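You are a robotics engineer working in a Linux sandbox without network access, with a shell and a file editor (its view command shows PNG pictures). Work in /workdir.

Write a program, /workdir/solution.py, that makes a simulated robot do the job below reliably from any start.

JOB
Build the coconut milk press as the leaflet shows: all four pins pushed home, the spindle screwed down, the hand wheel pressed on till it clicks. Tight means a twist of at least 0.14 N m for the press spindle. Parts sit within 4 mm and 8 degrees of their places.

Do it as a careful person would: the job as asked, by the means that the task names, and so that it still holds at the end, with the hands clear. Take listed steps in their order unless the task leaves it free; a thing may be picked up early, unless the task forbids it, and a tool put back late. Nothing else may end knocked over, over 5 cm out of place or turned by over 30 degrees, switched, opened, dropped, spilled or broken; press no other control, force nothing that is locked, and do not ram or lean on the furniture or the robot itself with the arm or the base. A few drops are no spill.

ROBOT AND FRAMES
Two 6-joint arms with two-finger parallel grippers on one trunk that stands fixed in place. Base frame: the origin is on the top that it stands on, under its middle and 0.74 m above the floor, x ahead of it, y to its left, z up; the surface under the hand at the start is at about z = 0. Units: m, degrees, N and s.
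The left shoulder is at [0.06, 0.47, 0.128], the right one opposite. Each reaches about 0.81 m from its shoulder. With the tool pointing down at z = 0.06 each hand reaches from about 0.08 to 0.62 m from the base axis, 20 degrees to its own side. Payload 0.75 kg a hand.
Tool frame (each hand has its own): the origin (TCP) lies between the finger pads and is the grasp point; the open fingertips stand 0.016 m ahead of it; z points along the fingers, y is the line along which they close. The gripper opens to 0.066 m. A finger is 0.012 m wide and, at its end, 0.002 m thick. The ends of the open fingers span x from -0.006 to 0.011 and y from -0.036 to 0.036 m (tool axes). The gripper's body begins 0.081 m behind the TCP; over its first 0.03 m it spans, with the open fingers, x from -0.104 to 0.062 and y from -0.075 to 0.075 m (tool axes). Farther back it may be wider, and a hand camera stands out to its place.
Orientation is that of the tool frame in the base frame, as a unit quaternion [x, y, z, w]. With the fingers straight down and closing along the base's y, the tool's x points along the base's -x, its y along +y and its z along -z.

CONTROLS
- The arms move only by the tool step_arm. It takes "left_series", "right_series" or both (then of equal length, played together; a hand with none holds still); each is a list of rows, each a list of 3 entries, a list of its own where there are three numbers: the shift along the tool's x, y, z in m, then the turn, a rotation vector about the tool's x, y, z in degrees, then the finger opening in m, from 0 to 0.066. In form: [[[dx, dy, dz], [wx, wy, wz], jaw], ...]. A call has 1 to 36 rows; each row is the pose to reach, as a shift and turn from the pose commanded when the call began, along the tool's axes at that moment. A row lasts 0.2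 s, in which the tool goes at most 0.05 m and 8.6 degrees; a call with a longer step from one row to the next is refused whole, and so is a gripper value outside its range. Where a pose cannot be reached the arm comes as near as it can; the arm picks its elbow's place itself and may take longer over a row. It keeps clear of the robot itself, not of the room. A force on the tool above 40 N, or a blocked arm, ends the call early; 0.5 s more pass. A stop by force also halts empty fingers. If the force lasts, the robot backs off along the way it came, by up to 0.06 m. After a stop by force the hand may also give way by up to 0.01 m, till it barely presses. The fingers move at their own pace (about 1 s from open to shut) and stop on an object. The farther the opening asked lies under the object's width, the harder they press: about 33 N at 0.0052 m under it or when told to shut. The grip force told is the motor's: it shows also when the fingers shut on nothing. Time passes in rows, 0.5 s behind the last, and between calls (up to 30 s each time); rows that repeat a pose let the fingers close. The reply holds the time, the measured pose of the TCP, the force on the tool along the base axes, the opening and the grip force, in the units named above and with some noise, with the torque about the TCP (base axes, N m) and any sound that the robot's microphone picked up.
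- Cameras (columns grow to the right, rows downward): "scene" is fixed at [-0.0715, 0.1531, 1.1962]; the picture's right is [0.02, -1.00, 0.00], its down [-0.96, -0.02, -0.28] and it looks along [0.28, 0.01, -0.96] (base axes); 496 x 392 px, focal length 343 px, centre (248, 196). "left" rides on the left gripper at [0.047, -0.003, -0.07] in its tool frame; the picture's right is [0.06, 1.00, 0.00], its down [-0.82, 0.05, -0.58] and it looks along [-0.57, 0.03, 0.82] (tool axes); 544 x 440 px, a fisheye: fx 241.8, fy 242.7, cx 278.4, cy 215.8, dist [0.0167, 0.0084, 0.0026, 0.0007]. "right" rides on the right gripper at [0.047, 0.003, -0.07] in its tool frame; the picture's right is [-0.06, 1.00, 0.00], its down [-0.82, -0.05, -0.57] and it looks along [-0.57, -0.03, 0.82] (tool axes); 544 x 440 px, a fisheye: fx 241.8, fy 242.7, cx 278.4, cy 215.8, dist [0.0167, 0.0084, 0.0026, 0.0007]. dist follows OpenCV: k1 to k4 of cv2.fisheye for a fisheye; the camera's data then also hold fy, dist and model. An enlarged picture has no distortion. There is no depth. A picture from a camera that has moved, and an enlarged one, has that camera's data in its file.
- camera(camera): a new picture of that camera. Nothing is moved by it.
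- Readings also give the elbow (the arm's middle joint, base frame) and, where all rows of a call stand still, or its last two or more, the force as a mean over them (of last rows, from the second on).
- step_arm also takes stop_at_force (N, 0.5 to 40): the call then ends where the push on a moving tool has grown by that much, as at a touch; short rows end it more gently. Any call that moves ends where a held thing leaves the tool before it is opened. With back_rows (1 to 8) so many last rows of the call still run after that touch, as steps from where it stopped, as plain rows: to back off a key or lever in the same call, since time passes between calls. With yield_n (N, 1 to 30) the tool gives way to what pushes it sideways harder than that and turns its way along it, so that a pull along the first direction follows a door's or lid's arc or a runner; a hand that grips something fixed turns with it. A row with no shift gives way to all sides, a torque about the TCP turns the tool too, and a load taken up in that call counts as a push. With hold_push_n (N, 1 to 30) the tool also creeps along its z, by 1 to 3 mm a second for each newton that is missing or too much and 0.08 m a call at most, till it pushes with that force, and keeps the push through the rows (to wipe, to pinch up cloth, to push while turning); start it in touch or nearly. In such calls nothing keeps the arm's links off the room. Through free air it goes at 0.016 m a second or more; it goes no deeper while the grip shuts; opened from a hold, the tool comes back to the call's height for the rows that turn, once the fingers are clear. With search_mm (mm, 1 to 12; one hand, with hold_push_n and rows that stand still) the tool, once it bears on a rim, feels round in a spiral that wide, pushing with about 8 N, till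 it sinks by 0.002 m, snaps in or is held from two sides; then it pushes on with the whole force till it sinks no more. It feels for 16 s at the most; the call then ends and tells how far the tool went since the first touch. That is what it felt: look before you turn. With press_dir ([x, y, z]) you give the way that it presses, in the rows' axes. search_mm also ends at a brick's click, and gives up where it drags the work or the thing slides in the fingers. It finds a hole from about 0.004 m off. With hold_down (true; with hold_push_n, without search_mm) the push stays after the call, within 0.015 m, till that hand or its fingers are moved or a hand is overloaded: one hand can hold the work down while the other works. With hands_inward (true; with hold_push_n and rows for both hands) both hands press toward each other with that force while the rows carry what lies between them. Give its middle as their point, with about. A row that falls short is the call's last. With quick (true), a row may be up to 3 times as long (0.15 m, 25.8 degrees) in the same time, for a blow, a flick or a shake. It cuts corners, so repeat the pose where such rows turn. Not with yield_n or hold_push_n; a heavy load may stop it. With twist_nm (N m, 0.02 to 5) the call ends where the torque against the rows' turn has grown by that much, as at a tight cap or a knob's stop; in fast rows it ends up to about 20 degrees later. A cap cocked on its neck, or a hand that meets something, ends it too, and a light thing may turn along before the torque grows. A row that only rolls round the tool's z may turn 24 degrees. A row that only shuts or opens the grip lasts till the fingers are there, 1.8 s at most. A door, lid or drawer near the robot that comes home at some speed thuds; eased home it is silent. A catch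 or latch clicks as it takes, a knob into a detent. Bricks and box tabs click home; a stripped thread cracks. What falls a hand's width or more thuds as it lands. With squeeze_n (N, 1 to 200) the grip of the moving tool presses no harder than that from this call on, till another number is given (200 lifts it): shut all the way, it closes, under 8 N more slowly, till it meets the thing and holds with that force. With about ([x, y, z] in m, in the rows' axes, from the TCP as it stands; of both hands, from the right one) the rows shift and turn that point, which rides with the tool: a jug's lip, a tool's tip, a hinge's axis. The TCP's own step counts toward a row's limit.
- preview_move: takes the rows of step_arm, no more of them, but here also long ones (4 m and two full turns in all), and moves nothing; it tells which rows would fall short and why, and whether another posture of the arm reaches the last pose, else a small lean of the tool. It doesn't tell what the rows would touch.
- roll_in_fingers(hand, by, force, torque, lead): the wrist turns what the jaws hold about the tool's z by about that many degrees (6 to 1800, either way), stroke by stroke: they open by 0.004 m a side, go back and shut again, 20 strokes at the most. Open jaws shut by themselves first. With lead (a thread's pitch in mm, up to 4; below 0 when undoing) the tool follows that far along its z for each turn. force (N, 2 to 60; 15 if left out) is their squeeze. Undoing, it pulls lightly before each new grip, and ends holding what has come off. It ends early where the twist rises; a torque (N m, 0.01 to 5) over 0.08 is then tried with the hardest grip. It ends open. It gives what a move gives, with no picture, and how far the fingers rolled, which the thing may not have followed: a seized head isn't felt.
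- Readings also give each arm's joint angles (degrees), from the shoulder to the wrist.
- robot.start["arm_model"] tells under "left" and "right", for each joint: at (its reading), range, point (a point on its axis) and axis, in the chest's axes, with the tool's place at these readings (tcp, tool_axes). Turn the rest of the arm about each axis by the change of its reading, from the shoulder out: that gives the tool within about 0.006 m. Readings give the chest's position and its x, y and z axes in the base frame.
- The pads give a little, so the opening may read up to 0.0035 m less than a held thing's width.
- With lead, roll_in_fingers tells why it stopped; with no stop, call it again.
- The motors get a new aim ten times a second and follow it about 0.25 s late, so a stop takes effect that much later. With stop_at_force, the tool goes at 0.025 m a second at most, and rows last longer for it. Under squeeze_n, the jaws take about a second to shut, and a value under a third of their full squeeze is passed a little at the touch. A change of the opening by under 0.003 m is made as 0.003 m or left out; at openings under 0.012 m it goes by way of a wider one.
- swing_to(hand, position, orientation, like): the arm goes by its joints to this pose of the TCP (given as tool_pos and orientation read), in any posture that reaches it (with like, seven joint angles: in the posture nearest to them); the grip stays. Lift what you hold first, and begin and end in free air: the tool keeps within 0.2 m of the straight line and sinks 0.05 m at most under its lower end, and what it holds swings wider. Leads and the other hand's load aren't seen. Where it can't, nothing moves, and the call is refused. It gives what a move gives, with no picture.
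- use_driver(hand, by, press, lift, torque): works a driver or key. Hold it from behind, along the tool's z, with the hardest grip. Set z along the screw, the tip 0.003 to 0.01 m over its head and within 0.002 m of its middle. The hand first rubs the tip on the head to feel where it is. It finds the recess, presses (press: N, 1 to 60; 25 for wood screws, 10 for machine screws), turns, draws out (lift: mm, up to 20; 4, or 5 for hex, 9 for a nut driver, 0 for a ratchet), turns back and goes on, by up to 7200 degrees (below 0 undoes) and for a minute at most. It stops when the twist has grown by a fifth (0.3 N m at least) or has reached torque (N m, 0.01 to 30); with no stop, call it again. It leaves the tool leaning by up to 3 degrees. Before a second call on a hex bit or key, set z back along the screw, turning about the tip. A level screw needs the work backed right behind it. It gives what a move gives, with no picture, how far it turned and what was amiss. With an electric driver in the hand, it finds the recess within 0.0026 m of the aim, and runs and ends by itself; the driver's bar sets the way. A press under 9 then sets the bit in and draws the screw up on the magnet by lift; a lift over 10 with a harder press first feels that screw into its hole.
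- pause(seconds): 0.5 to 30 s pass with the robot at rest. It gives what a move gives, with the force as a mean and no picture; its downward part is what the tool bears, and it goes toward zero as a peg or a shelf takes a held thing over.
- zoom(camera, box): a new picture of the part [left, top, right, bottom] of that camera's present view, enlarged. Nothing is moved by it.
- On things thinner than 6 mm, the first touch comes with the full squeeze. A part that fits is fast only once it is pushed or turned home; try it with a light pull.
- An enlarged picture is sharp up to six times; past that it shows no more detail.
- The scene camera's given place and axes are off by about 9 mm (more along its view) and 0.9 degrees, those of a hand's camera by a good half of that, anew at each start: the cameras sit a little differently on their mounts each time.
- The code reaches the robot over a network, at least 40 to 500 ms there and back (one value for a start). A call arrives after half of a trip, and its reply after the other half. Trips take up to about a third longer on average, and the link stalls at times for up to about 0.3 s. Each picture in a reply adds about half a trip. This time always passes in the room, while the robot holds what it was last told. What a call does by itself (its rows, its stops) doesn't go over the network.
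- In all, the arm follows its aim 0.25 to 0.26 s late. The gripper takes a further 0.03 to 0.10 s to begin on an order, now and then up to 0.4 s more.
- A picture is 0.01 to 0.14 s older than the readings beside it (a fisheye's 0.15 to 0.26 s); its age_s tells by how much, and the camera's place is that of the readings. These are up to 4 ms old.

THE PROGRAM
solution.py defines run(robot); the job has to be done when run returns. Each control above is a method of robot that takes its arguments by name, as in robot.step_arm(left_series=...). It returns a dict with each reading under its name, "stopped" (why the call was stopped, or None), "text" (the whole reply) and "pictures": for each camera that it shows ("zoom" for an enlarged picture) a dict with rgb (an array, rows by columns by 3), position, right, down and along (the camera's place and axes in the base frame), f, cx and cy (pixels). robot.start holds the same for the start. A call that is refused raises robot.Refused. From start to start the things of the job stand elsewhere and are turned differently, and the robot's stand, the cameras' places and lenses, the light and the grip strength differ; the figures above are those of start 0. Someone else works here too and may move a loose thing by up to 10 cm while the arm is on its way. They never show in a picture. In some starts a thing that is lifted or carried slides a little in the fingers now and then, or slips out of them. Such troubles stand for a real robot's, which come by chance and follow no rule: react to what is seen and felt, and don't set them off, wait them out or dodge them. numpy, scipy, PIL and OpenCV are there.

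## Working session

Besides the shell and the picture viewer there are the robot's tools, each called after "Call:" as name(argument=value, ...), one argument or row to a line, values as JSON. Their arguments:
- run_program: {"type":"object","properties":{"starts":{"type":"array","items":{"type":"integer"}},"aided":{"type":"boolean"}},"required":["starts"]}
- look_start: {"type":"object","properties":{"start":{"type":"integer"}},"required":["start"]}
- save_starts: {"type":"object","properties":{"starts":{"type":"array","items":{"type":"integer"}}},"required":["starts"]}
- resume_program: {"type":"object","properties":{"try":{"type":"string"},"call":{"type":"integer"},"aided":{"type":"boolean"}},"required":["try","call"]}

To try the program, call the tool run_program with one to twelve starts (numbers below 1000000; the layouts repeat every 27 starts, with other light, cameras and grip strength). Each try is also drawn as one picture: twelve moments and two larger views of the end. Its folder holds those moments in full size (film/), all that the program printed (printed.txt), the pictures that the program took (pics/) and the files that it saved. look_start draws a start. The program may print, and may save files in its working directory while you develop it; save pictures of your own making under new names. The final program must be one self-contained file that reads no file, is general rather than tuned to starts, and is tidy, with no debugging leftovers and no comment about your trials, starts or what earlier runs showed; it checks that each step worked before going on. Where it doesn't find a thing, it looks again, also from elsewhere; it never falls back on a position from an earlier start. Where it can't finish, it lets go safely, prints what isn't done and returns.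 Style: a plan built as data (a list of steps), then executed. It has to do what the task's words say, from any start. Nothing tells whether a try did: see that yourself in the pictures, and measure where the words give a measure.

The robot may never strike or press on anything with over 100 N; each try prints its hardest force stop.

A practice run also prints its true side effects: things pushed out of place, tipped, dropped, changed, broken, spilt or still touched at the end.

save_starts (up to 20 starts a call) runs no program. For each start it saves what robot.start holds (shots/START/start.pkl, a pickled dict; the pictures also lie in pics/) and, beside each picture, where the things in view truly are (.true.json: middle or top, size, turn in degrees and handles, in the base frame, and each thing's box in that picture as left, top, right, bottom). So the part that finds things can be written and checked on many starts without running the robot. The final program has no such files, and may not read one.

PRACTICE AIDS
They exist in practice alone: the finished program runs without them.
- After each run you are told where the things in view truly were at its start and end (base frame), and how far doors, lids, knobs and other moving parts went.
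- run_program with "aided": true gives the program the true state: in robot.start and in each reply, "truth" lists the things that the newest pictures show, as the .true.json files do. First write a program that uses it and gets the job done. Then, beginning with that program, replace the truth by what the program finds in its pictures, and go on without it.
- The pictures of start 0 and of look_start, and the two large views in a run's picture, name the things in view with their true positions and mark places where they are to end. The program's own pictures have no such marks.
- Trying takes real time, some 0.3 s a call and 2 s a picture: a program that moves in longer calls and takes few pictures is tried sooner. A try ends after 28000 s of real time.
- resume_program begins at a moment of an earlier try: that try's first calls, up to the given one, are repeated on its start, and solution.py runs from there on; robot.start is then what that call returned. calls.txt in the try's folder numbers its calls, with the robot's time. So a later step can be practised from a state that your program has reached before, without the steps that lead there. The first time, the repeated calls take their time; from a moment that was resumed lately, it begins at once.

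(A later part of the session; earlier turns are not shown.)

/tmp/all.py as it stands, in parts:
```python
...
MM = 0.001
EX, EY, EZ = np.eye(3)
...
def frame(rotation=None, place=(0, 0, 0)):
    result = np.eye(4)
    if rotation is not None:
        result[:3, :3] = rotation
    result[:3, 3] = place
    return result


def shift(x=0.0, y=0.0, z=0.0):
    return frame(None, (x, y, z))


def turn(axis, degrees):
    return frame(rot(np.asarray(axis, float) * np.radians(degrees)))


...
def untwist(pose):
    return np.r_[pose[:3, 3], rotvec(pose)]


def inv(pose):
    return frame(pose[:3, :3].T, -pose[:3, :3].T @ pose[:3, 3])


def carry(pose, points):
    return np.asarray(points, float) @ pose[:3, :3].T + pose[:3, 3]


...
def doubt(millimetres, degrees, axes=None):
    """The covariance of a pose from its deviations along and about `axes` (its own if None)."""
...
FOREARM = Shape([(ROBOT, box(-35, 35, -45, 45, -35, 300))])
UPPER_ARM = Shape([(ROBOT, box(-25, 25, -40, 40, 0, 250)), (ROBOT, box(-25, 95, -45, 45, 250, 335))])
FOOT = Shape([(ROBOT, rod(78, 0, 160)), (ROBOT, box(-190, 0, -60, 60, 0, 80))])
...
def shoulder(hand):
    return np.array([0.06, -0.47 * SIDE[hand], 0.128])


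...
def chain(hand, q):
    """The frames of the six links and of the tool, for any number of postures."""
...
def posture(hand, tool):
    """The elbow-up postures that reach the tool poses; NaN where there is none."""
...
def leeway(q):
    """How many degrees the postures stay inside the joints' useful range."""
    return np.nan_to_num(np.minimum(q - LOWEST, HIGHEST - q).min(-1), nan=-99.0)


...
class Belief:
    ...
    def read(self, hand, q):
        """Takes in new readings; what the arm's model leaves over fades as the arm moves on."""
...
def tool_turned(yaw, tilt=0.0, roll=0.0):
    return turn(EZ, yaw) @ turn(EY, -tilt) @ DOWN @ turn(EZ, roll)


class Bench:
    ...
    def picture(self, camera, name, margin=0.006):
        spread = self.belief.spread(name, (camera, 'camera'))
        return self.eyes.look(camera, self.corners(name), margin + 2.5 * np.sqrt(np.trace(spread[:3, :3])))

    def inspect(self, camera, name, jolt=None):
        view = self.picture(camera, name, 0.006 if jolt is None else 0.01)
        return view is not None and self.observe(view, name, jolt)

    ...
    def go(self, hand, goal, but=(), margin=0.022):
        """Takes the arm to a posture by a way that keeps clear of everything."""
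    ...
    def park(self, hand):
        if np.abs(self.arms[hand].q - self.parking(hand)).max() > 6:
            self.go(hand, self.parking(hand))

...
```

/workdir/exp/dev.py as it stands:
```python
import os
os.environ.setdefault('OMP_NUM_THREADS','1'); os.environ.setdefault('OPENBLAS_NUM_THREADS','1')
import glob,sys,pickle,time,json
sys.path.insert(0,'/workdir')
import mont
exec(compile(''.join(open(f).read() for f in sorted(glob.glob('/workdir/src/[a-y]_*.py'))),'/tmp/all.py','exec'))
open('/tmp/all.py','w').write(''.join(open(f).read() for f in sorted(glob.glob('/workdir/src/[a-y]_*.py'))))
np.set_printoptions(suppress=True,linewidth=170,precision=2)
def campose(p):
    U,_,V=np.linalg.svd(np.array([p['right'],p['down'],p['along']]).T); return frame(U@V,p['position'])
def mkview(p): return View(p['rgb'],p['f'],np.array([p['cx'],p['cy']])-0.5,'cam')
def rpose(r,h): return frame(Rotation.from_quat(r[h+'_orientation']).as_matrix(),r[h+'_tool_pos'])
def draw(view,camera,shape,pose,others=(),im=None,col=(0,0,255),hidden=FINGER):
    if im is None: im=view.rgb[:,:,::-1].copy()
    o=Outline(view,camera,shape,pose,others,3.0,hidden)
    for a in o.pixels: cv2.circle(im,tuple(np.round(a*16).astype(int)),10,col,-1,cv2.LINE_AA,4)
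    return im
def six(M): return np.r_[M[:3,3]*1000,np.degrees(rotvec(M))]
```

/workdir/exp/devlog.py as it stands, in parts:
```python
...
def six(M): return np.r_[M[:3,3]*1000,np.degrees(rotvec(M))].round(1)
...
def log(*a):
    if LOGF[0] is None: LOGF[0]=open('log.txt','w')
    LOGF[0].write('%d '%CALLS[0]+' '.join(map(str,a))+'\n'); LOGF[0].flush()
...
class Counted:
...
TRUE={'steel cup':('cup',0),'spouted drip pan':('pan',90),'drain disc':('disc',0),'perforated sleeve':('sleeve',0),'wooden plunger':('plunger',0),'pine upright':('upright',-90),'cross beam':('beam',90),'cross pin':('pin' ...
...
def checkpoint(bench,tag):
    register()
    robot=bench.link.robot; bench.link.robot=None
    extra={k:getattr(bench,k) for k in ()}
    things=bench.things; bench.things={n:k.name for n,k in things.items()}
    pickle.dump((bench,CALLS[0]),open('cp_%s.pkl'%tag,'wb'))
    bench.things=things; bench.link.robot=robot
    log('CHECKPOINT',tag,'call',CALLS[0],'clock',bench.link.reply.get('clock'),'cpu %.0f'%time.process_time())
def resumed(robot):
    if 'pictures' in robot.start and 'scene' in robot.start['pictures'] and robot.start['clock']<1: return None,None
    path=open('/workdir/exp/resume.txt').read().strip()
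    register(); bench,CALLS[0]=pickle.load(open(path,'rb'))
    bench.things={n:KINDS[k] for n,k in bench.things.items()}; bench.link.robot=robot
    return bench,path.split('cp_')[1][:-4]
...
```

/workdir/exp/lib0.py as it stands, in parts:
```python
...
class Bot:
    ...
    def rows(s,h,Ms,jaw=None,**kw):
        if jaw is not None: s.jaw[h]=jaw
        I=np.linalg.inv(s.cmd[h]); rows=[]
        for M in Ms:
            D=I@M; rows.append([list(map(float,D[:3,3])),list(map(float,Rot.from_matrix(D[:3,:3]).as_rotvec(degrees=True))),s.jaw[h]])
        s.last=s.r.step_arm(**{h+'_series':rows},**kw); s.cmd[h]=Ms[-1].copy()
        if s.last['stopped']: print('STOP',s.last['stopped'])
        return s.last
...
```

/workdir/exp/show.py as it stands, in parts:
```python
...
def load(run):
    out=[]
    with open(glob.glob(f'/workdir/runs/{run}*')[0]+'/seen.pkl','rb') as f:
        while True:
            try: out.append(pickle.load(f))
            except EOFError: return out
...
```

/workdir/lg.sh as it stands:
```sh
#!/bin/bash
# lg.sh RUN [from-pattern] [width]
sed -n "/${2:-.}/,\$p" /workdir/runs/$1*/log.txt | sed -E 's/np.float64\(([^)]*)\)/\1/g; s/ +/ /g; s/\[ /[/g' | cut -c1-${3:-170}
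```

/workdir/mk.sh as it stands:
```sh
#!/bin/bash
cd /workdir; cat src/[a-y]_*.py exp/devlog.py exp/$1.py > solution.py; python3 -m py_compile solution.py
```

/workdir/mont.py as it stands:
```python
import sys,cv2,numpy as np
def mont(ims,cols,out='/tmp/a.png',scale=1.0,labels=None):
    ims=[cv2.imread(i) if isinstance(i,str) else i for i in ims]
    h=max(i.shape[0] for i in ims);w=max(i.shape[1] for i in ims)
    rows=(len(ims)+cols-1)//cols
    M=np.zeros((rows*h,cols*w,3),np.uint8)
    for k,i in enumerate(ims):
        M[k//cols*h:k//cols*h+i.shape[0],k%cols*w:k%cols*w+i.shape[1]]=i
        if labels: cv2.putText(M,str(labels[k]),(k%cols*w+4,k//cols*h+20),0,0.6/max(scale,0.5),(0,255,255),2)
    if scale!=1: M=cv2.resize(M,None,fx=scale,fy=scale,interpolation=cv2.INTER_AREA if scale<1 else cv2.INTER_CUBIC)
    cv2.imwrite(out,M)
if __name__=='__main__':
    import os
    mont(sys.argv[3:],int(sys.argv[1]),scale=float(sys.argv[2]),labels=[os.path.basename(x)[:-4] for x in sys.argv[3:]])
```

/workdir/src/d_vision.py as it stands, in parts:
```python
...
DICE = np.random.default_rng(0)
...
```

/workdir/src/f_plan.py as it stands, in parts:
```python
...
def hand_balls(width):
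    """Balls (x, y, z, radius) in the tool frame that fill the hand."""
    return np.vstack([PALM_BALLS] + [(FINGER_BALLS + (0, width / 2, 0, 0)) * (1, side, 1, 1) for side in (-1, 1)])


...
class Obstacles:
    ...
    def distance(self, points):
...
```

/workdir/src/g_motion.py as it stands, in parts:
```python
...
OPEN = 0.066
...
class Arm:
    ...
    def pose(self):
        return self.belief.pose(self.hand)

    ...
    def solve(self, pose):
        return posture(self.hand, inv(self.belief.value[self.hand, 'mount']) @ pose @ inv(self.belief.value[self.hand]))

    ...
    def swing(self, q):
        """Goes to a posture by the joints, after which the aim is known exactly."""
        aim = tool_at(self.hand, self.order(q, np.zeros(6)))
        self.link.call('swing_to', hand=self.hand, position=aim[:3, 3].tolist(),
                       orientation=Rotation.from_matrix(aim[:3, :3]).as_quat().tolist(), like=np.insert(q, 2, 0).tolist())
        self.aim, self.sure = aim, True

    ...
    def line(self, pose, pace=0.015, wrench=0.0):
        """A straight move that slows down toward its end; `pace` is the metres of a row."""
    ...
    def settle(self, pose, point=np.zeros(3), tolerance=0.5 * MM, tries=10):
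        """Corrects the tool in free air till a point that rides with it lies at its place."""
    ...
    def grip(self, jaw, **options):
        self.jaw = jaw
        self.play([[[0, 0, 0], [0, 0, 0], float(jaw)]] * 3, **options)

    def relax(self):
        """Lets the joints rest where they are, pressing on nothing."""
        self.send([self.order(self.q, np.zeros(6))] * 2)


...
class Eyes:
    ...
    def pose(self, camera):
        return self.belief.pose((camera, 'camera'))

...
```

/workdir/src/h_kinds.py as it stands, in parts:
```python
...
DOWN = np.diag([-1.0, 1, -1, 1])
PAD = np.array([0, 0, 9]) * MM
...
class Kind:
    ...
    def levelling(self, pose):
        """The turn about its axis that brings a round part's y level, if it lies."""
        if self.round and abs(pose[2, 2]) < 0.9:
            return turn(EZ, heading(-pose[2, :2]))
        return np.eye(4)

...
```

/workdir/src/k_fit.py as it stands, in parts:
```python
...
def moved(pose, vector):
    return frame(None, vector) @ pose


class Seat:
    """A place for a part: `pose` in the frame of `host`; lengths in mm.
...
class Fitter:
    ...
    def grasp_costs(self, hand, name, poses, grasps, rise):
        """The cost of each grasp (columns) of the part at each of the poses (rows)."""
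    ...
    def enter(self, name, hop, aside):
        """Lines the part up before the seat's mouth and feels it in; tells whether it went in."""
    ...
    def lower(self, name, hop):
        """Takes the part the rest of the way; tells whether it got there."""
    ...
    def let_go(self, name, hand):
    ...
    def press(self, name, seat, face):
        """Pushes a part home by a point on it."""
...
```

```bash
cd /workdir; ./lg.sh 018 'CHECKPOINT pin0in' | grep "press\|TRUTH\|pusher" | head -50; grep -B3 -A22 -m1 "out of reach" runs/023*/texts.txt | cut -c1-200
```

```text
395 pusher 2.598232445692913 right [0.9 0. 0.5]
405 press 0.0 [-26.4 2.6 1.2] [0.5, 1.9, -0.4]
406 press 0.0 [-19. 1. 1.1] [-1.4, -6.2, -0.6]
407 press 0.0 [-11.2 0.3 1.6] [-1.4, -9.8, -0.3]
408 press 0.0 [-3.7 2.4 0.8] [-0.5, -0.4, -0.3]
409 press 0.0 [-3.4 1.6 0.8] [-2.5, -2.5, 0.3]
410 press 5.0 [-3.2 2. 0.4] [-8.7, -4.7, -0.4]
411 press 10.0 [-3.1 2. -0. ] [-13.3, -4.1, -0.7]
412 press 15.0 [-2.9 2. -0.8] [-15.0, -1.5, -2.7]
413 press 20.0 [-2.9 1.3 -0.4] [-19.4, 2.3, -1.2]
414 press 25.0 [-3. 2.2 -0.1] [-22.5, 3.0, -0.5]
415 press 30.0 [-2.9 1.6 0.2] [-29.0, -8.3, -1.0]
418 pressed pin0 [-0. -0.2 0.3]
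418 TRUTH pin0 [0.388, -0.005, 0.03] -90.0 90 [0.02, 0.041] belief [386.6 -5.5 31.3]
449 TRUTH pin1 [0.356, 0.174, 0.03] -87.0 93 [0.017, 0.042] belief [355.4 172.5 28.2]
449 pusher 2.7124232848562766 left [0.8 0.1 0.6]
457 press 0.0 [-26.5 -1. 1.6] [-0.2, 0.1, -2.6]
458 press 0.0 [-18.3 -1.5 0.4] [-0.3, 1.3, -0.5]
459 press 0.0 [-9.9 -1.7 1.6] [-1.5, 5.7, 0.0]
460 press 0.0 [-3. -2. 0.6] [-3.3, 4.1, -1.1]
461 press 0.0 [-2.9 -2.4 -1. ] [-3.4, 1.4, -1.3]
462 press 5.0 [-2.7 -2.1 0.2] [-8.1, 0.1, -1.8]
463 press 10.0 [-2.6 -2.2 0.4] [-14.5, 2.9, 1.3]
464 press 15.0 [-2.6 -2.1 -0.7] [-17.5, 2.6, -1.7]
465 press 20.0 [-2.5 -1.9 -0.5] [-20.0, -2.4, -2.3]
466 press 25.0 [-2.5 -1.8 -0.3] [-26.2, -4.4, -1.3]
467 press 30.0 [-2.4 -1.8 -0.2] [-32.3, 1.7, -0.6]
470 pressed pin1 [0. -0.3 -0.3]
470 TRUTH pin1 [0.388, 0.175, 0.03] -90.0 90 [0.02, 0.041] belief [387.5 174.4 30. ]
502 TRUTH pin2 [0.355, -0.005, 0.171] -90.0 94 [0.159, 0.184] belief [354.1 -6.2 169.8]
502 pusher 2.4851147408122047 right [0.8 0. 0.6]
511 press 0.0 [-27.7 -0.2 1.4] [-2.7, -8.9, -3.2]
512 press 0.0 [-20.8 2. 1.2] [-1.9, -7.6, -2.6]
513 press 0.0 [-12.7 1.5 1.9] [-2.6, -10.1, -4.2]
514 press 0.0 [-4.8 1.3 0.9] [-0.9, -1.1, -1.2]
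515 press 0.0 [-1.1 1.7 1.2] [-3.5, -8.5, -3.2]
516 press 0.0 [-1.2 0.1 -0.4] [-2.8, -9.6, -2.8]
517 press 5.0 [2.5 -0.4 1.3] [-2.7, -0.5, -2.4]
518 press 10.0 [4.1 0.4 2.8] [-12.0, -10.0, -3.3]
519 press 15.0 [4.5 1.8 -1. ] [-17.3, -4.2, -1.7]
520 press 20.0 [4.8 0.9 -0.3] [-17.7, 4.0, 1.3]
521 press 25.0 [5. 0.5 0.2] [-22.0, 2.5, -0.6]
522 press 30.0 [5.3 1.6 0.4] [-27.6, -4.6, -1.5]
525 pressed pin2 [1.3 -0.1 -1.4]
525 TRUTH pin2 [0.389, -0.005, 0.172] -90.0 90 [0.162, 0.183] belief [388.3 -5.4 171. ]
555 TRUTH pin3 [0.355, 0.175, 0.172] -90.0 93 [0.16, 0.183] belief [354.4 174.6 169.6]
555 pusher 2.190902259511577 left [-0.9 0. 0.5]
561 press 0.0 [-28.6 0. -0.8] [-1.5, -0.7, -0.9]
562 press 0.0 [-21.7 -0.2 -0.2] [-1.3, 1.0, 0.8]
563 press 0.0 [-13.9 -0.8 -0.7] [-2.8, 6.2, -4.1]
left_grasp_force: 0.0
left_joint angles: [43.1, -12.9, 0.0, 145.7, 9.7, 62.4, -147.2]
left_elbow: [0.0531, 0.476, 0.4339]
left hand out of reach, approached as far as the arm can: row 1 (row 1: the arm would meet the robot's body; short by 0.003 m and 0.0 degrees)
right_tool_pos: [0.0587, -0.716, 0.3038]
right_orientation: [0.717, 0.697, -0.02, 0.02]
right_wrist_force: [0.1, 0.0, -0.5]
right_wrist_torque: [-0.03, -0.02, -0.01]
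right_width: 0.0
right_grasp_force: 23.6
right_joint angles: [-90.2, -21.8, 0.0, 97.4, -0.1, 101.2, 1.3]
right_elbow: [0.0601, -0.4141, 0.4289]
left joints allow a turn about the tool's z of: [20.0, 0.0]
chest position: [0.0001, -0.0001, 0.128]
chest axes: [[1.0, 0.0, 0.0], [0.0, 1.0, 0.0], [0.0, 0.0, 1.0]]
#806 step_arm
clock: 1620.0
left_tool_pos: [0.1555, 0.3389, 0.0382]
left_orientation: [0.988, -0.04, -0.148, -0.027]
left_wrist_force: [3.0, -0.1, 4.7]
left_wrist_torque: [0.2, 0.19, -0.07]
left_width: 0.0659
left_grasp_force: 0.0
left_joint angles: [43.3, -12.8, 0.0, 145.9, 9.8, 62.3, -147.2]
left_elbow: [0.0539, 0.476, 0.434]
left hand out of reach, approached as far as the arm can: row 1 (row 1: the arm would meet the robot's body; short by 0.003 m and 1.0 degrees)
```

View /workdir/runs/023_start1/stub.png

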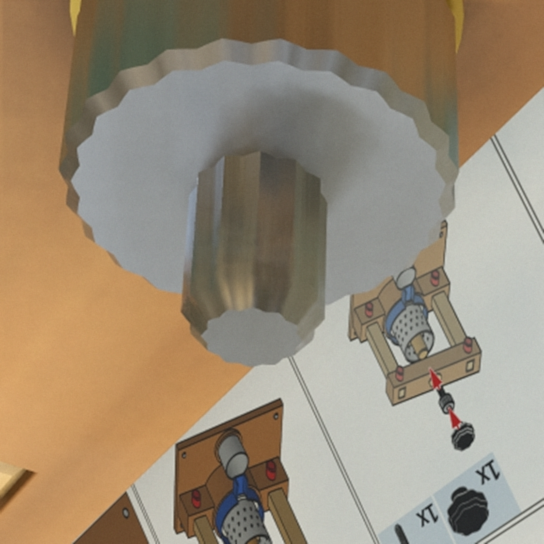

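```bash
cd /workdir; cat > exp/r8.py <<'E'


def seat_at(x, y, z): return shift(x*MM,y*MM,z*MM)
def tr(bench,*names):
    bench.picture('scene','beam')
    for t in bench.link.robot.truth:
        if t['name'] in names: log('   TRUE',t['name'],t['centre'],t['yaw'],t['tilt'],t['foot_top_z'])
def run(robot):
    robot=Counted(robot)
    bench,tag=resumed(robot)
    fitter=Fitter(bench); name='wheel'; arm=bench.arms['left']
    log(list(robot.start))
    arm.grip(OPEN); arm.learnt*=0; arm.swing(arm.q)
    fitter.let_go(name,'left'); tr(bench,'hand wheel','cross beam')
    bench.inspect('left','beam',doubt(2,1)); bench.inspect('left','wheel',doubt(3,2))
    log('wheel',six(inv(bench.pose('spindle'))@bench.pose('wheel')))
    seat=Seat('spindle',seat_at(0,0,72.3),13,1.2,press=1.5)
    fitter.press(name,seat,np.array([0,0,0.030])); tr(bench,'hand wheel','cross beam','press spindle')
    bench.park('left'); tr(bench,'hand wheel','cross beam','press spindle')
    checkpoint(bench,'wheel')
    out=[]; hand='left'
    bench.go(hand,posture(hand,shift(0.25,0.33,0.2)@tool_turned(-36)))
    while len(out)<500:
        az=DICE.uniform(-90,40); r=DICE.uniform(0.1,0.25)
        T=frame(None,shoulder(hand)*(1,1,0))@turn(EZ,az)@shift(r,0,DICE.uniform(0.01,0.16))@turn(EZ,DICE.uniform(0,360))@turn(EY,DICE.uniform(0,45))@DOWN@turn(EZ,DICE.uniform(0,360))
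        q=posture(hand,T)
        if leeway(q)<=0: continue
        s=untwist(inv(arm.aim)@T)
        try: t=robot.preview_move(left_series=[[s[:3].tolist(),np.degrees(s[3:]).tolist(),0.066]])['text']
        except robot.Refused as e: t='REF '+str(e)
        out.append((T,q,t))
    pickle.dump(out,open('prev.pkl','wb'))
E
./mk.sh r8; echo /workdir/runs/023_start1/cp_down.pkl > exp/resume.txt
```

```text
(no output)
```

Call:
resume_program(
  try="023_start1",
  call=844,
  aided=true,
)

```text
start 1: the program ran to its end; ended at 1871 s after 529 calls; force stops 0; side effects: none; picture: runs/024_start1/film.png
truly, at the start (base frame, m): steel cup middle [0.317, -0.297, 0.017], turned 131.0 degrees; spouted drip pan middle [0.429, -0.122, 0.011], turned -93.0 degrees; drain disc middle [0.453, -0.27, 0.015], turned -27.0 degrees; perforated sleeve middle [0.243, -0.152, 0.029], turned -3.0 degrees; wooden plunger middle [0.442, 0.534, 0.035], turned -132.0 degrees; pine upright middle [0.513, 0.145, 0.086], turned -172.0 degrees; pine upright middle [0.297, 0.467, 0.086], turned -169.0 degrees; cross beam middle [0.349, 0.251, 0.016], turned -1.0 degrees; cross pin middle [0.264, 0.418, 0.014], turned -88.0 degrees; cross pin middle [0.265, 0.382, 0.014], turned -88.0 degrees; cross pin middle [0.267, 0.346, 0.014], turned -88.0 degrees; cross pin middle [0.268, 0.31, 0.014], turned -88.0 degrees; press spindle middle [0.591, 0.291, 0.013], turned -23.0 degrees; hand wheel middle [0.149, 0.342, 0.015], turned -87.0 degrees; steel spindle middle [0.385, -0.545, 0.085], turned -90.0 degrees; brass back plate middle [0.435, -0.395, 0.02], turned 0.0 degrees
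truly, at the end (base frame, m): steel cup middle [0.302, 0.084, 0.027], turned 180.0 degrees; spouted drip pan middle [0.38, 0.085, 0.057], turned -90.0 degrees; drain disc middle [0.396, 0.084, 0.068], turned -40.0 degrees; perforated sleeve middle [0.396, 0.083, 0.087], turned 36.0 degrees; wooden plunger middle [0.397, 0.082, 0.099], turned 178.0 degrees; pine upright middle [0.395, -0.005, 0.102], turned 90.0 degrees; pine upright middle [0.395, 0.175, 0.102], turned 90.0 degrees; cross beam middle [0.395, 0.085, 0.174], turned -90.0 degrees; cross pin middle [0.388, -0.006, 0.03], turned -90.0 degrees; cross pin middle [0.388, 0.174, 0.03], turned -90.0 degrees; cross pin middle [0.388, -0.005, 0.172], turned -89.0 degrees; cross pin middle [0.388, 0.174, 0.172], turned -89.0 degrees; press spindle middle [0.395, 0.085, 0.178], turned 111.0 degrees; hand wheel middle [0.395, 0.085, 0.223], turned 41.0 degrees; pin rest middle [0.265, 0.363, 0.01], turned -89.0 degrees; upright holder middle [0.42, 0.355, 0.014], turned -90.0 degrees
truly, parts that move: brown mailer right back ear turns from 90 (shut) to 0 (open) degrees: 0 at the start, 0 to 0 on the way, 0 at the end; brown mailer right outer wall turns from 90 (shut) to 0 (open) degrees: -0 at the start, -0 to -0 on the way, -0 at the end; brown mailer right inner wall turns from 90 (shut) to 0 (open) degrees: 0 at the start, 0 to 0 on the way, 0 at the end
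```

```bash
cd /workdir; ./lg.sh 024 . 400; python3 - <<'E'
import pickle,re,collections
o=pickle.load(open('/workdir/runs/024_start1/prev.pkl','rb'))
c=collections.Counter(re.sub(r'-?\d+\.?\d*','#',t)[:330] for _,_,t in o)
for k,v in c.most_common(12): print(v,k)
E
```

```text
844 ['stopped', 'text', 'clock', 'left_tool_pos', 'left_orientation', 'left_wrist_force', 'left_wrist_torque', 'left_width', 'left_grasp_force', 'left_joint angles', 'left_elbow', 'right_tool_pos', 'right_orientation', 'right_wrist_force', 'right_wrist_torque', 'right_width', 'right_grasp_force', 'right_joint angles', 'right_elbow', 'chest position', 'chest axes', '2.77 times; it has an f, cx and 
850 TRUE cross beam [0.395, 0.084, 0.174] -90.0 0 [0.158, 0.19]
850 TRUE hand wheel [0.395, 0.084, 0.223] 41.0 0 [0.208, 0.238]
851 see#0 left beam q0.67 w398 s0.7 [-0. 0.1 0.1 -0. 0.1 0. ] 
852 see#1 left wheel q0.71 w263 s3.7 [-0.4 0.7 3.7 -1.1 0.8 0.2] 
852 wheel [0.9 0.1 72. 0.6 -0.2 135. ]
852 pusher 0.9923860800556117 left [0.3 0. 0.9]
852 go left 2 [51. 19. 57. -3. 85. 13.]
854 see#2 left spindle q0.00 w0 s0.0 [0. 0. 0. 0. 0. 0.] BAD
855 see#3 left wheel q0.67 w259 s0.4 [0.2 -0. 0. 0. 0. -0. ] 
857 press 0.0 [0.7 0. 1.1] [7.8, -10.3, 8.7]
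858 press 0.0 [0.4 -0. 1. ] [0.7, -0.2, -0.6]
859 press 5.0 [-0.4 0.3 0.8] [-4.9, 5.9, -0.2]
860 press 10.0 [0.3 0.2 0.9] [-2.5, 2.5, 8.5]
861 press 15.0 [0.3 0.3 0.8] [-6.0, 6.0, 6.1]
862 press 20.0 [-0.1 0.3 0.7] [5.0, -5.7, 18.6]
863 press 25.0 [0. 0.4 0.6] [-1.0, 1.4, 19.7]
864 press 30.0 [0.1 0.6 0.5] [-0.4, -0.2, 23.8]
866 see#4 left spindle q0.00 w0 s0.0 [0. 0. 0. 0. 0. 0.] BAD
867 see#5 left wheel q0.66 w221 s0.3 [-0.1 -0.4 -0.4 -0. -0.4 0. ] 
867 pressed wheel [0.3 -0.2 -0.4]
868 TRUE cross beam [0.395, 0.085, 0.174] -90.0 0 [0.158, 0.19]
868 TRUE press spindle [0.395, 0.085, 0.178] 111.0 0 [0.135, 0.221]
868 TRUE hand wheel [0.395, 0.085, 0.223] 41.0 0 [0.208, 0.238]
868 go left 2 [-90. -21. 97. -0. 104. -0.]
871 TRUE cross beam [0.395, 0.085, 0.174] -90.0 0 [0.158, 0.19]
871 TRUE press spindle [0.395, 0.085, 0.178] 111.0 0 [0.135, 0.221]
871 TRUE hand wheel [0.395, 0.085, 0.223] 41.0 0 [0.208, 0.238]
871 CHECKPOINT wheel call 871 clock 1713.6 cpu 2
871 go left 2 [36. -23. 118. -0. 85. 0.]
414 every row is in reach
32 left hand would fall short: row # (row #: joint # at its end (# is at the shoulder); short by # m and # degrees; another posture of the arm reaches the last pose)
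24 left hand would fall short: row # (row #: the arm would meet the robot's body; short by # m and # degrees; no clear posture reaches the last pose from here; it does with the tool turned by [#, #, #] degrees about the base axes)
22 left hand would fall short: row # (row #: the arm would meet the robot's body; short by # m and # degrees; no clear posture reaches the last pose from here)
5 left hand would fall short: row # (row #: joint # at its end (# is at the shoulder); short by # m and # degrees; no clear posture reaches the last pose from here; it does with the tool turned by [#, #, #] degrees about the base axes)
3 left hand would fall short: row # (row #: joint # at its end (# is at the shoulder); short by # m and # degrees; no clear posture reaches the last pose from here)
```

```bash
cd /workdir; grep -v "^left_\|^right_\|^chest\|^clock\|times; it\|^left joints\|every row\|would fall\|preview" runs/024*/texts.txt | tr '\n' ' '; echo;  grep -v "^left_\|^right_\|^chest\|^clock\|times; it\|^left joints" runs/023*/texts.txt | tr '\n' ' ' | tail -c 500; echo; ./lg.sh 024 . 900 | head -1 | cut -c380-; cat > exp/selfc.py <<'E'
exec(open('/workdir/exp/dev.py').read())
import re
o=pickle.load(open('/workdir/runs/024_start1/prev.pkl','rb'))
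print(set(re.findall(r'joint \d+ at',''.join(t for _,_,t in o))))
B=hand_balls(0.066); rows=[]
for T,q,t in o:
    if 'joint' in t: continue
    P=carry(T,B[:,:3]); F=chain('left',q)
    foot=(FOOT.distance(P-shoulder('left')*(1,1,0)+0.02*EZ)-B[:,3]).min()
    up=(UPPER_ARM.distance(carry(inv(F[1]),P))-B[:,3]).min()
    fore=(FOREARM.distance(carry(inv(F[2]),P[:12+4+4]))-B[:20,3]).min()
    rows.append(('body' in t,foot*1e3,up*1e3,fore*1e3,*q))
R=np.array(rows); m=R[:,0]>0
print(R[m][np.argsort(-R[m,1])][:12].round()); print(R[~m][np.argsort(R[~m,1])][:12].round())
for th in (0,5,10,15,20): print(th,(R[m,1]>th).sum(),(R[~m,1]<th).sum())
E
python3 exp/selfc.py
```

```text
#845 step_arm #846 swing_to #847 step_arm #848 step_arm #849 step_arm #850 zoom #851 zoom #852 zoom #853 step_arm #854 zoom #855 zoom #856 step_arm #857 step_arm #858 step_arm #859 step_arm #860 step_arm #861 step_arm #862 step_arm #863 step_arm #864 step_arm #865 step_arm #866 zoom #867 zoom #868 zoom #869 step_arm #870 step_arm #871 zoom #872 step_arm #873 step_arm 
eet the robot's body; short by 0.007 m and 1.0 degrees) #809 step_arm #810 step_arm #811 zoom #812 step_arm #813 zoom #814 zoom #815 zoom #816 step_arm #817 zoom #818 zoom #819 step_arm #820 step_arm #821 step_arm #822 step_arm #823 step_arm #824 step_arm #825 step_arm #826 step_arm #827 step_arm #828 step_arm #829 step_arm #830 zoom #831 zoom #832 step_arm #833 zoom #834 step_arm #835 zoom #836 step_arm #837 zoom #838 step_arm #839 zoom #840 step_arm #841 zoom #842 step_arm #843 zoom #844 zoom 
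 it has an f, cx and cy of its own', 'truth', 'pictures', 'arm_model']
{'joint 6 at'}
[[   1.   23.   78.   35.  -26.  -17.  154.   29.   57.    8.]
 [   1.   21.   82.   39.   70.  -12.  155.  -26.   51.   34.]
 [   1.   17.   77.   37.  -29.  -21.  157.   32.   54.    8.]
 [   1.   16.   28.   30.   30.  -16.  151.  -12.   72. -153.]
 [   1.   15.   57.   29.   -4.  -27.  146.   -8.   80.   36.]
 [   1.   13.   69.   17.    9.    5.  149.   29.   66. -138.]
 [   1.   12.   69.   45.   12.  -25.  159.    0.   46.  -36.]
 [   1.   10.   71.   46.  105.  -29.  159.  -30.   41.  -50.]
 [   1.    9.   63.   40.   37.  -30.  156.    2.   56.   30.]
 [   1.    9.   47.   32.  -16.  -47.  151.   -3.   75.   -7.]
 [   1.    8.   66.   42.   47.  -33.  158.   -1.   51.   26.]
 [   1.    7.   44.   29.   74.  -14.  150.  -14.   74. -126.]]
[[   0.  -25.   18.   32.   40.  -52.  156.  -12.   69.  -61.]
 [   0.  -18.   27.   25.   63.  -21.  153.  -33.   65. -119.]
 [   0.  -15.   39.   30.   86.  -44.  151.   -5.   75.  131.]
 [   0.  -15.   20.   25.   84.  -43.  149.  -20.   88.  -49.]
 [   0.  -15.    6.   19.  -39.  -49.  153.   29.   89.   30.]
 [   0.  -14.   25.   38.   86.  -21.  154.    0.   51.  158.]
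 [   0.  -12.   10.   17.   41.  -46.  157.  -38.   75. -106.]
 [   0.  -12.   38.   30.  104.  -58.  151.   -8.   80.  -22.]
 [   0.  -11.   40.   29.   47.  -38.  146.   -4.   83.  -93.]
 [   0.  -11.   35.   23.   22.  -38.  156.  -30.   75.  -19.]
 [   0.   -9.   43.   23.  -39.  -40.  151.   21.   86.  -18.]
 [   0.   -9.   48.   27.   68.  -34.  154.  -17.   60.  128.]]
0 18 39
5 14 52
10 8 66
15 4 88
20 2 110
```

```bash
cd /workdir; cat runs/0{19,20,21,22,23,24}*/texts.txt | sed -E 's/-?[0-9]+\.?[0-9]*/N/g' | cut -c1-70 | sort | uniq -c | sort -rn | head -50
```

```text
    500 #N preview_move
    414 every row is in reach
    227 right_wrist_torque: [N, N, N]
    227 right_wrist_force: [N, N, N]
    227 right_width: N
    227 right_tool_pos: [N, N, N]
    227 right_orientation: [N, N, N, N]
    227 right_joint angles: [N, N, N, N, N, N, N]
    227 right_grasp_force: N
    227 right_elbow: [N, N, N]
    227 left_wrist_torque: [N, N, N]
    227 left_wrist_force: [N, N, N]
    227 left_width: N
    227 left_tool_pos: [N, N, N]
    227 left_orientation: [N, N, N, N]
    227 left_joint angles: [N, N, N, N, N, N, N]
    227 left_grasp_force: N
    227 left_elbow: [N, N, N]
    227 clock: N
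    227 chest position: [N, N, N]
    227 chest axes: [[N, N, N], [N, N, N], [N, N, N]]
    222 left joints allow a turn about the tool's z of: [N, N]
    222 #N step_arm
    105 N times; it has an f, cx and cy of its own
    105 #N zoom
     46 left hand would fall short: row N (row N: the arm would meet the robot
     44 right_mean force: [N, N, N]
     44 left_mean force: [N, N, N]
     40 left hand would fall short: row N (row N: joint N at its end (N is at 
      4 left hand out of reach, approached as far as the arm can: row N (row N
      3 strokes: N
      3 stopped: the arm has no room for the strokes
      3 fingers rolled: N
      3 #N roll_in_fingers
      2 #N swing_to
      1 stopped in row N (left hand): the torque grew by the amount asked; the
```

View /workdir/start0/pics/000_scene.png

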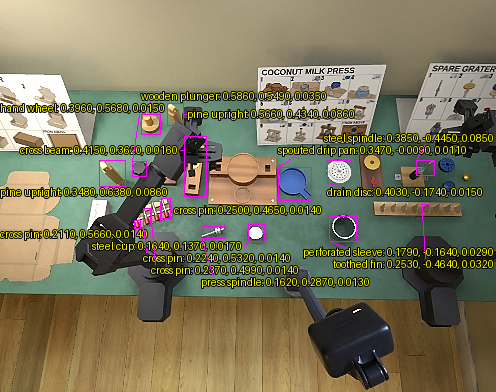

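```bash
cd /workdir; cat > exp/r9.py <<'E'


def tr(bench,*names):
    bench.picture('scene','beam')
    for t in bench.link.robot.truth:
        if t['name'] in names: log('   TRUE',t['name'],t['centre'],t['yaw'],t['tilt'],t['foot_top_z'])
def run(robot):
    robot=Counted(robot)
    bench,tag=resumed(robot)
    fitter=Fitter(bench); hand='left'; arm=bench.arms[hand]
    for name,way in (('wheel',EZ),('pin3',-EX)):
        kind=bench.things[name]; spin=kind.levelling(bench.pose(name))
        c=fitter.grasp_costs(hand,name,(bench.pose(name)@spin)[None],kind.grasps,0.02*way)[0]; G=spin@kind.grasps[c.argmin()]; log(c.min())
        arm.jaw=OPEN; bench.go(hand,arm.solve(bench.pose(name)@G@shift(z=-0.04)))
        bench.inspect(hand,'beam'); bench.inspect(hand,name)
        g=bench.pose(name)@G; arm.jaw=kind.jaw
        arm.line(g@shift(z=-0.02)); arm.line(g,0.008); arm.settle(g,PAD,0.8*MM,3); arm.grip(0.0); g=arm.pose
        if name=='wheel': checkpoint(bench,'held')
        for k in range(1,7):
            arm.line(moved(g,way*0.0015*k),0.004,np.r_[way*k*0.7,0,0,0]); r=bench.link.reply
            log(name,k,(arm.pose[:3,3]-g[:3,3])/MM,r['left_wrist_force'],r['left_width'])
            if k%2==0: tr(bench,'hand wheel' if name=='wheel' else 'cross pin')
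        arm.line(g,0.004); arm.relax(); arm.grip(kind.jaw); arm.line(g@shift(z=-0.04))
E
./mk.sh r9; echo /workdir/runs/024_start1/cp_wheel.pkl > exp/resume.txt
```

```text
(no output)
```

Call:
resume_program(
  try="024_start1",
  call=871,
  aided=true,
)

```text
start 1: the program ran to its end; ended at 1779 s after 39 calls; force stops 0; side effects: none; picture: runs/025_start1/film.png
truly, at the start (base frame, m): steel cup middle [0.317, -0.297, 0.017], turned 131.0 degrees; spouted drip pan middle [0.429, -0.122, 0.011], turned -93.0 degrees; drain disc middle [0.453, -0.27, 0.015], turned -27.0 degrees; perforated sleeve middle [0.243, -0.152, 0.029], turned -3.0 degrees; wooden plunger middle [0.442, 0.534, 0.035], turned -132.0 degrees; pine upright middle [0.513, 0.145, 0.086], turned -172.0 degrees; pine upright middle [0.297, 0.467, 0.086], turned -169.0 degrees; cross beam middle [0.349, 0.251, 0.016], turned -1.0 degrees; cross pin middle [0.264, 0.418, 0.014], turned -88.0 degrees; cross pin middle [0.265, 0.382, 0.014], turned -88.0 degrees; cross pin middle [0.267, 0.346, 0.014], turned -88.0 degrees; cross pin middle [0.268, 0.31, 0.014], turned -88.0 degrees; press spindle middle [0.591, 0.291, 0.013], turned -23.0 degrees; hand wheel middle [0.149, 0.342, 0.015], turned -87.0 degrees; steel spindle middle [0.385, -0.545, 0.085], turned -90.0 degrees; brass back plate middle [0.435, -0.395, 0.02], turned 0.0 degrees
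truly, at the end (base frame, m): steel cup middle [0.302, 0.084, 0.027], turned 180.0 degrees; spouted drip pan middle [0.38, 0.085, 0.057], turned -90.0 degrees; drain disc middle [0.396, 0.084, 0.068], turned -40.0 degrees; perforated sleeve middle [0.396, 0.083, 0.087], turned 36.0 degrees; wooden plunger middle [0.397, 0.082, 0.099], turned 178.0 degrees; pine upright middle [0.395, -0.005, 0.102], turned 90.0 degrees; pine upright middle [0.395, 0.175, 0.102], turned 91.0 degrees; cross beam middle [0.395, 0.085, 0.174], turned -90.0 degrees; cross pin middle [0.388, -0.005, 0.03], turned -90.0 degrees; cross pin middle [0.388, 0.175, 0.03], turned -90.0 degrees; cross pin middle [0.388, -0.005, 0.172], turned -89.0 degrees; cross pin middle [0.388, 0.175, 0.172], turned -89.0 degrees; press spindle middle [0.395, 0.085, 0.178], turned 111.0 degrees; hand wheel middle [0.395, 0.085, 0.223], turned 41.0 degrees; upright holder middle [0.42, 0.355, 0.014], turned -90.0 degrees; pin rest middle [0.265, 0.363, 0.01], turned -89.0 degrees
truly, parts that move: brown mailer right back ear turns from 90 (shut) to 0 (open) degrees: 0 at the start, 0 to 0 on the way, 0 at the end; brown mailer right outer wall turns from 90 (shut) to 0 (open) degrees: -0 at the start, -0 to -0 on the way, -0 at the end; brown mailer right inner wall turns from 90 (shut) to 0 (open) degrees: 0 at the start, 0 to 0 on the way, 0 at the end
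```

```bash
cd /workdir; ./lg.sh 025 . 200 | grep -v "pin \[[0-9.]*, -\|0.03\] "
```

```text
871 0.8889749496773197
871 go left 3 [48. 14. 64. 4. 82. -13.]
874 see#0 left beam q0.68 w400 s1.2 [-0.1 0.2 -0.3 -0. 0.1 0.1] 
875 see#1 left wheel q0.73 w267 s0.8 [-0.2 -0.3 0. 0. 0. -0. ] 
878 CHECKPOINT held call 878 clock 1732.2 cpu 1
879 wheel 1 [-0.1 0.6 0.6] [0.3, 0.0, -2.2] 0.0538
880 wheel 2 [0.1 0.4 1.6] [-4.6, 4.2, -9.5] 0.0538
881 TRUE hand wheel [0.396, 0.085, 0.225] 41.0 0 [0.21, 0.24]
882 wheel 3 [-0.4 1.2 2.9] [1.9, -3.9, -5.1] 0.0538
883 wheel 4 [-0.6 1.6 2.9] [-2.9, 2.0, -11.9] 0.0538
884 TRUE hand wheel [0.395, 0.086, 0.226] 41.0 0 [0.211, 0.241]
885 wheel 5 [-0.6 1.9 2.7] [-8.3, 9.8, -17.4] 0.0538
886 wheel 6 [-1. 1.8 2.8] [-8.9, 11.2, -22.6] 0.0538
887 TRUE hand wheel [0.394, 0.087, 0.226] 41.0 0 [0.211, 0.241]
891 1.5444013371174738
891 go left 3 [52. 4. 88. -12. 80. 54.]
893 see#2 left beam q0.80 w254 s4.0 [-0.3 1.5 -0. 0.1 -0.2 0.1] 
894 see#3 left pin3 q0.70 w130 s1.8 [0.4 -1.1 0.4 -0.4 0.6 -0. ] 
898 pin3 1 [-1.9 -0.1 0. ] [0.4, 1.3, -2.3] 0.0165
899 pin3 2 [-3.9 0.1 -0.1] [6.8, -5.4, 3.5] 0.0165
900 TRUE cross pin [0.385, 0.175, 0.173] -89.0 90 [0.162, 0.183]
901 pin3 3 [-5.5 -0.2 -0.1] [1.6, -1.9, -0.3] 0.0165
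902 pin3 4 [-6.6 -0.1 -0.1] [6.0, -3.9, 3.1] 0.0165
903 TRUE cross pin [0.382, 0.175, 0.172] -89.0 90 [0.162, 0.183]
904 pin3 5 [-8.3 -0.8 0.1] [4.6, -3.6, 2.5] 0.0165
905 pin3 6 [-9.8 -0.9 0.3] [6.4, -6.9, 4.8] 0.0165
906 TRUE cross pin [0.388, 0.175, 0.031] -90.0 91 [0.02, 0.042]
906 TRUE cross pin [0.379, 0.174, 0.173] -89.0 90 [0.162, 0.183]
```

```bash
cd /workdir; cat > exp/r7.py <<'E'


def seat_at(x, y, z): return shift(x*MM,y*MM,z*MM)
def tr(bench,*names):
    bench.picture('scene','beam')
    for t in bench.link.robot.truth:
        if t['name'] in names: log('   TRUE',t['name'],t['centre'],t['yaw'],t['tilt'],t['foot_top_z'])
def run(robot):
    robot=Counted(robot)
    bench,tag=resumed(robot)
    fitter=Fitter(bench); name='wheel'; arm=bench.arms['left']; hop=bench.hop
    arm.learnt*=0; arm.swing(arm.q)
    log('enter',fitter.enter(name,hop,np.zeros(3))); tr(bench,'hand wheel')
    log('lower',fitter.lower(name,hop))
    fitter.let_go(name,'left'); tr(bench,'hand wheel','cross beam')
    bench.inspect('left','beam',doubt(2,1)); bench.inspect('left','wheel',doubt(3,2))
    log('wheel',six(inv(bench.pose('spindle'))@bench.pose('wheel')))
    checkpoint(bench,'on')
    seat=Seat('spindle',seat_at(0,0,72.3),13,1.2,press=1.5)
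    fitter.press(name,seat,np.array([0,0,0.030])); tr(bench,'hand wheel','cross beam','press spindle')
    hand='left'
    for name,way in (('pin1',-EX),('pin3',-EX)):
        kind=bench.things[name]; spin=kind.levelling(bench.pose(name))
        c=fitter.grasp_costs(hand,name,(bench.pose(name)@spin)[None],kind.grasps,0.02*way)[0]; G=spin@kind.grasps[c.argmin()]; log(c.min())
        if not np.isfinite(c.min()): continue
        arm.jaw=OPEN; bench.go(hand,arm.solve(bench.pose(name)@G@shift(z=-0.04)))
        bench.inspect(hand,'base'); bench.inspect(hand,name)
        g=bench.pose(name)@G; arm.jaw=kind.jaw
        arm.line(g@shift(z=-0.02)); arm.line(g,0.008); arm.settle(g,PAD,0.8*MM,3); arm.grip(0.0); g=arm.pose
        for k in range(1,7):
            arm.line(moved(g,way*0.003*k),0.004); r=bench.link.reply
            log(name,k,(arm.pose[:3,3]-g[:3,3])/MM,r['left_wrist_force'],r['left_width'])
        tr(bench,'cross pin','cross beam')
        arm.line(g,0.004); arm.relax(); arm.grip(kind.jaw); arm.line(g@shift(z=-0.04))
E
./mk.sh r7; echo /workdir/runs/023_start1/cp_above.pkl > exp/resume.txt
```

```text
(no output)
```

Call:
resume_program(
  try="023_start1",
  call=815,
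  aided=true,
)

```text
start 1: the program crashed; ended at 1679 s after 32 calls; force stops 1, the hardest at 40 N; side effects: none; picture: runs/026_start1/film.png
truly, at the start (base frame, m): steel cup middle [0.317, -0.297, 0.017], turned 131.0 degrees; spouted drip pan middle [0.429, -0.122, 0.011], turned -93.0 degrees; drain disc middle [0.453, -0.27, 0.015], turned -27.0 degrees; perforated sleeve middle [0.243, -0.152, 0.029], turned -3.0 degrees; wooden plunger middle [0.442, 0.534, 0.035], turned -132.0 degrees; pine upright middle [0.513, 0.145, 0.086], turned -172.0 degrees; pine upright middle [0.297, 0.467, 0.086], turned -169.0 degrees; cross beam middle [0.349, 0.251, 0.016], turned -1.0 degrees; cross pin middle [0.264, 0.418, 0.014], turned -88.0 degrees; cross pin middle [0.265, 0.382, 0.014], turned -88.0 degrees; cross pin middle [0.267, 0.346, 0.014], turned -88.0 degrees; cross pin middle [0.268, 0.31, 0.014], turned -88.0 degrees; press spindle middle [0.591, 0.291, 0.013], turned -23.0 degrees; hand wheel middle [0.149, 0.342, 0.015], turned -87.0 degrees; steel spindle middle [0.385, -0.545, 0.085], turned -90.0 degrees; brass back plate middle [0.435, -0.395, 0.02], turned 0.0 degrees
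truly, at the end (base frame, m): steel cup middle [0.302, 0.084, 0.027], turned 180.0 degrees; spouted drip pan middle [0.38, 0.085, 0.057], turned -90.0 degrees; drain disc middle [0.396, 0.084, 0.068], turned -40.0 degrees; perforated sleeve middle [0.396, 0.083, 0.087], turned 36.0 degrees; wooden plunger middle [0.397, 0.082, 0.099], turned 178.0 degrees; pine upright middle [0.395, -0.005, 0.102], turned 90.0 degrees; pine upright middle [0.395, 0.175, 0.102], turned 90.0 degrees; cross beam middle [0.395, 0.085, 0.174], turned -90.0 degrees; cross pin middle [0.388, -0.005, 0.03], turned -90.0 degrees; cross pin middle [0.388, 0.175, 0.03], turned -90.0 degrees; cross pin middle [0.388, -0.006, 0.172], turned -89.0 degrees; cross pin middle [0.388, 0.174, 0.172], turned -89.0 degrees; press spindle middle [0.395, 0.085, 0.178], turned 110.0 degrees; hand wheel middle [0.395, 0.085, 0.223], turned 40.0 degrees; toothed fin middle [0.253, -0.678, 0.032], turned 180.0 degrees; toothed fin middle [0.253, -0.64, 0.032], turned 180.0 degrees
Traceback (most recent call last):
  File "solution.py", line 1742, in run
    fitter.press(name,seat,np.array([0,0,0.030])); tr(bench,'hand wheel','cross beam','press spindle')
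    ~~~~~~~~~~~~^^^^^^^^^^^^^^^^^^^^^^^^^^^^^^^^^
  File "solution.py", line 1652, in press
    arm.line(moved(turned, end - way * (left - step)), 0.004, np.r_[way * force, np.cross(turned[:3, :3] @ tip, way * force)])
    ~~~~~~~~^^^^^^^^^^^^^^^^^^^^^^^^^^^^^^^^^^^^^^^^^^^^^^^^^^^^^^^^^^^^^^^^^^^^^^^^^^^^^^^^^^^^^^^^^^^^^^^^^^^^^^^^^^^^^^^^^^
  File "solution.py", line 1028, in line
    self.follow(path, wrench)
    ~~~~~~~~~~~^^^^^^^^^^^^^^
  File "solution.py", line 1010, in follow
    self.send(orders + orders[-1:] * 2 + [self.order(path[-1], 0.3 * self.way, wrench)], **options)
    ~~~~~~~~~^^^^^^^^^^^^^^^^^^^^^^^^^^^^^^^^^^^^^^^^^^^^^^^^^^^^^^^^^^^^^^^^^^^^^^^^^^^^^^^^^^^^^^
  File "solution.py", line 987, in send
    self.play(rows, **options)
    ~~~~~~~~~^^^^^^^^^^^^^^^^^
  File "solution.py", line 994, in play
    raise Trouble('the %s arm was stopped: %s' % (self.hand, reply['stopped']))
devmod.Trouble: the left arm was stopped: stopped in row 3 (left hand): the force on the tool passed its limit at 40 N (the readings are from after the stop); the commanded pose is now the measured one
```

```bash
cd /workdir; ./lg.sh 026 . 200 | grep -v "see#.*\(beam\|base\)"; cat > odd.sh <<'E'
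#!/bin/bash
awk '/^#/{c=$1;next} !/^left_|^right_|^chest|^clock|times; it|joints allow|^$/{print c,$0}' /workdir/runs/$1*/texts.txt | cut -c1-200
E
chmod +x odd.sh; ./odd.sh 025; ./odd.sh 026
```

```text
818 see#0 left wheel q0.70 w253 s0.9 [1.3 1.4 -0.8 3.3 -2.9 -0.1] JOLT
819 see#1 left spindle q0.55 w57 s0.5 [0. 0.2 0.1 0. -0. 0. ] 
827 hover 8 [0. 0. 0.]
827 off [0.7 0.1 6.5] [2.7, -2.5, 3.1]
828 off [-1.2 0.4 -3.1] [-5.0, 5.8, -6.6]
829 see#2 left wheel q0.69 w257 s2.8 [-0.8 -0.8 0.3 -1.8 1.9 0.1] 
829 off [0.5 -0.8 -2.7] [-5.0, 5.8, -6.6]
829 enter True
830 TRUE hand wheel [0.395, 0.085, 0.231] 41.0 3 [0.214, 0.247]
830 off [0.5 -0.8 -2.7] [-5.0, 5.8, -6.6]
830 lower True
834 TRUE cross beam [0.395, 0.084, 0.174] -90.0 0 [0.158, 0.19]
834 TRUE hand wheel [0.395, 0.084, 0.225] 40.0 0 [0.21, 0.24]
836 see#4 left wheel q0.72 w263 s2.4 [0.2 -0.7 -6.9 1.5 -1.9 -1.1] JOLT
836 wheel [1.1 0.2 73.3 0.5 -0.3 133.9]
836 CHECKPOINT on call 836 clock 1660.2 cpu 2
836 pusher 1.0339795201970605 left [0.3 0. 1. ]
836 go left 2 [50. 21. 54. 0. 88. 8.]
838 see#5 left spindle q0.00 w0 s0.0 [0. 0. 0. 0. 0. 0.] BAD
839 see#6 left wheel q0.69 w237 s0.9 [0.2 0.2 0.3 0. 0. -0. ] 
841 press 0.0 [-0.7 0.2 2.1] [-1.9, 3.1, -3.5]
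842 press 5.0 [0.2 -0.3 1.9] [0.0, 2.4, 4.5]
843 SOUND ['heard: snap']
843 press 10.0 [-0.6 0.3 0.5] [-1.7, 1.0, 7.6]
844 press 15.0 [-0.6 0.2 0.5] [-0.5, 0.1, 9.8]
845 press 20.0 [-0.1 0.2 0.4] [-1.6, 2.8, 15.7]
846 press 25.0 [-0.2 0.1 0.4] [0.5, -0.1, 21.9]
#843 heard: snap
#847 stops so far: 1, the hardest at 40 N
#847 stopped in row 3 (left hand): the force on the tool passed its limit at 40 N (the readings are from after the stop); the commanded pose is now the measured one
```

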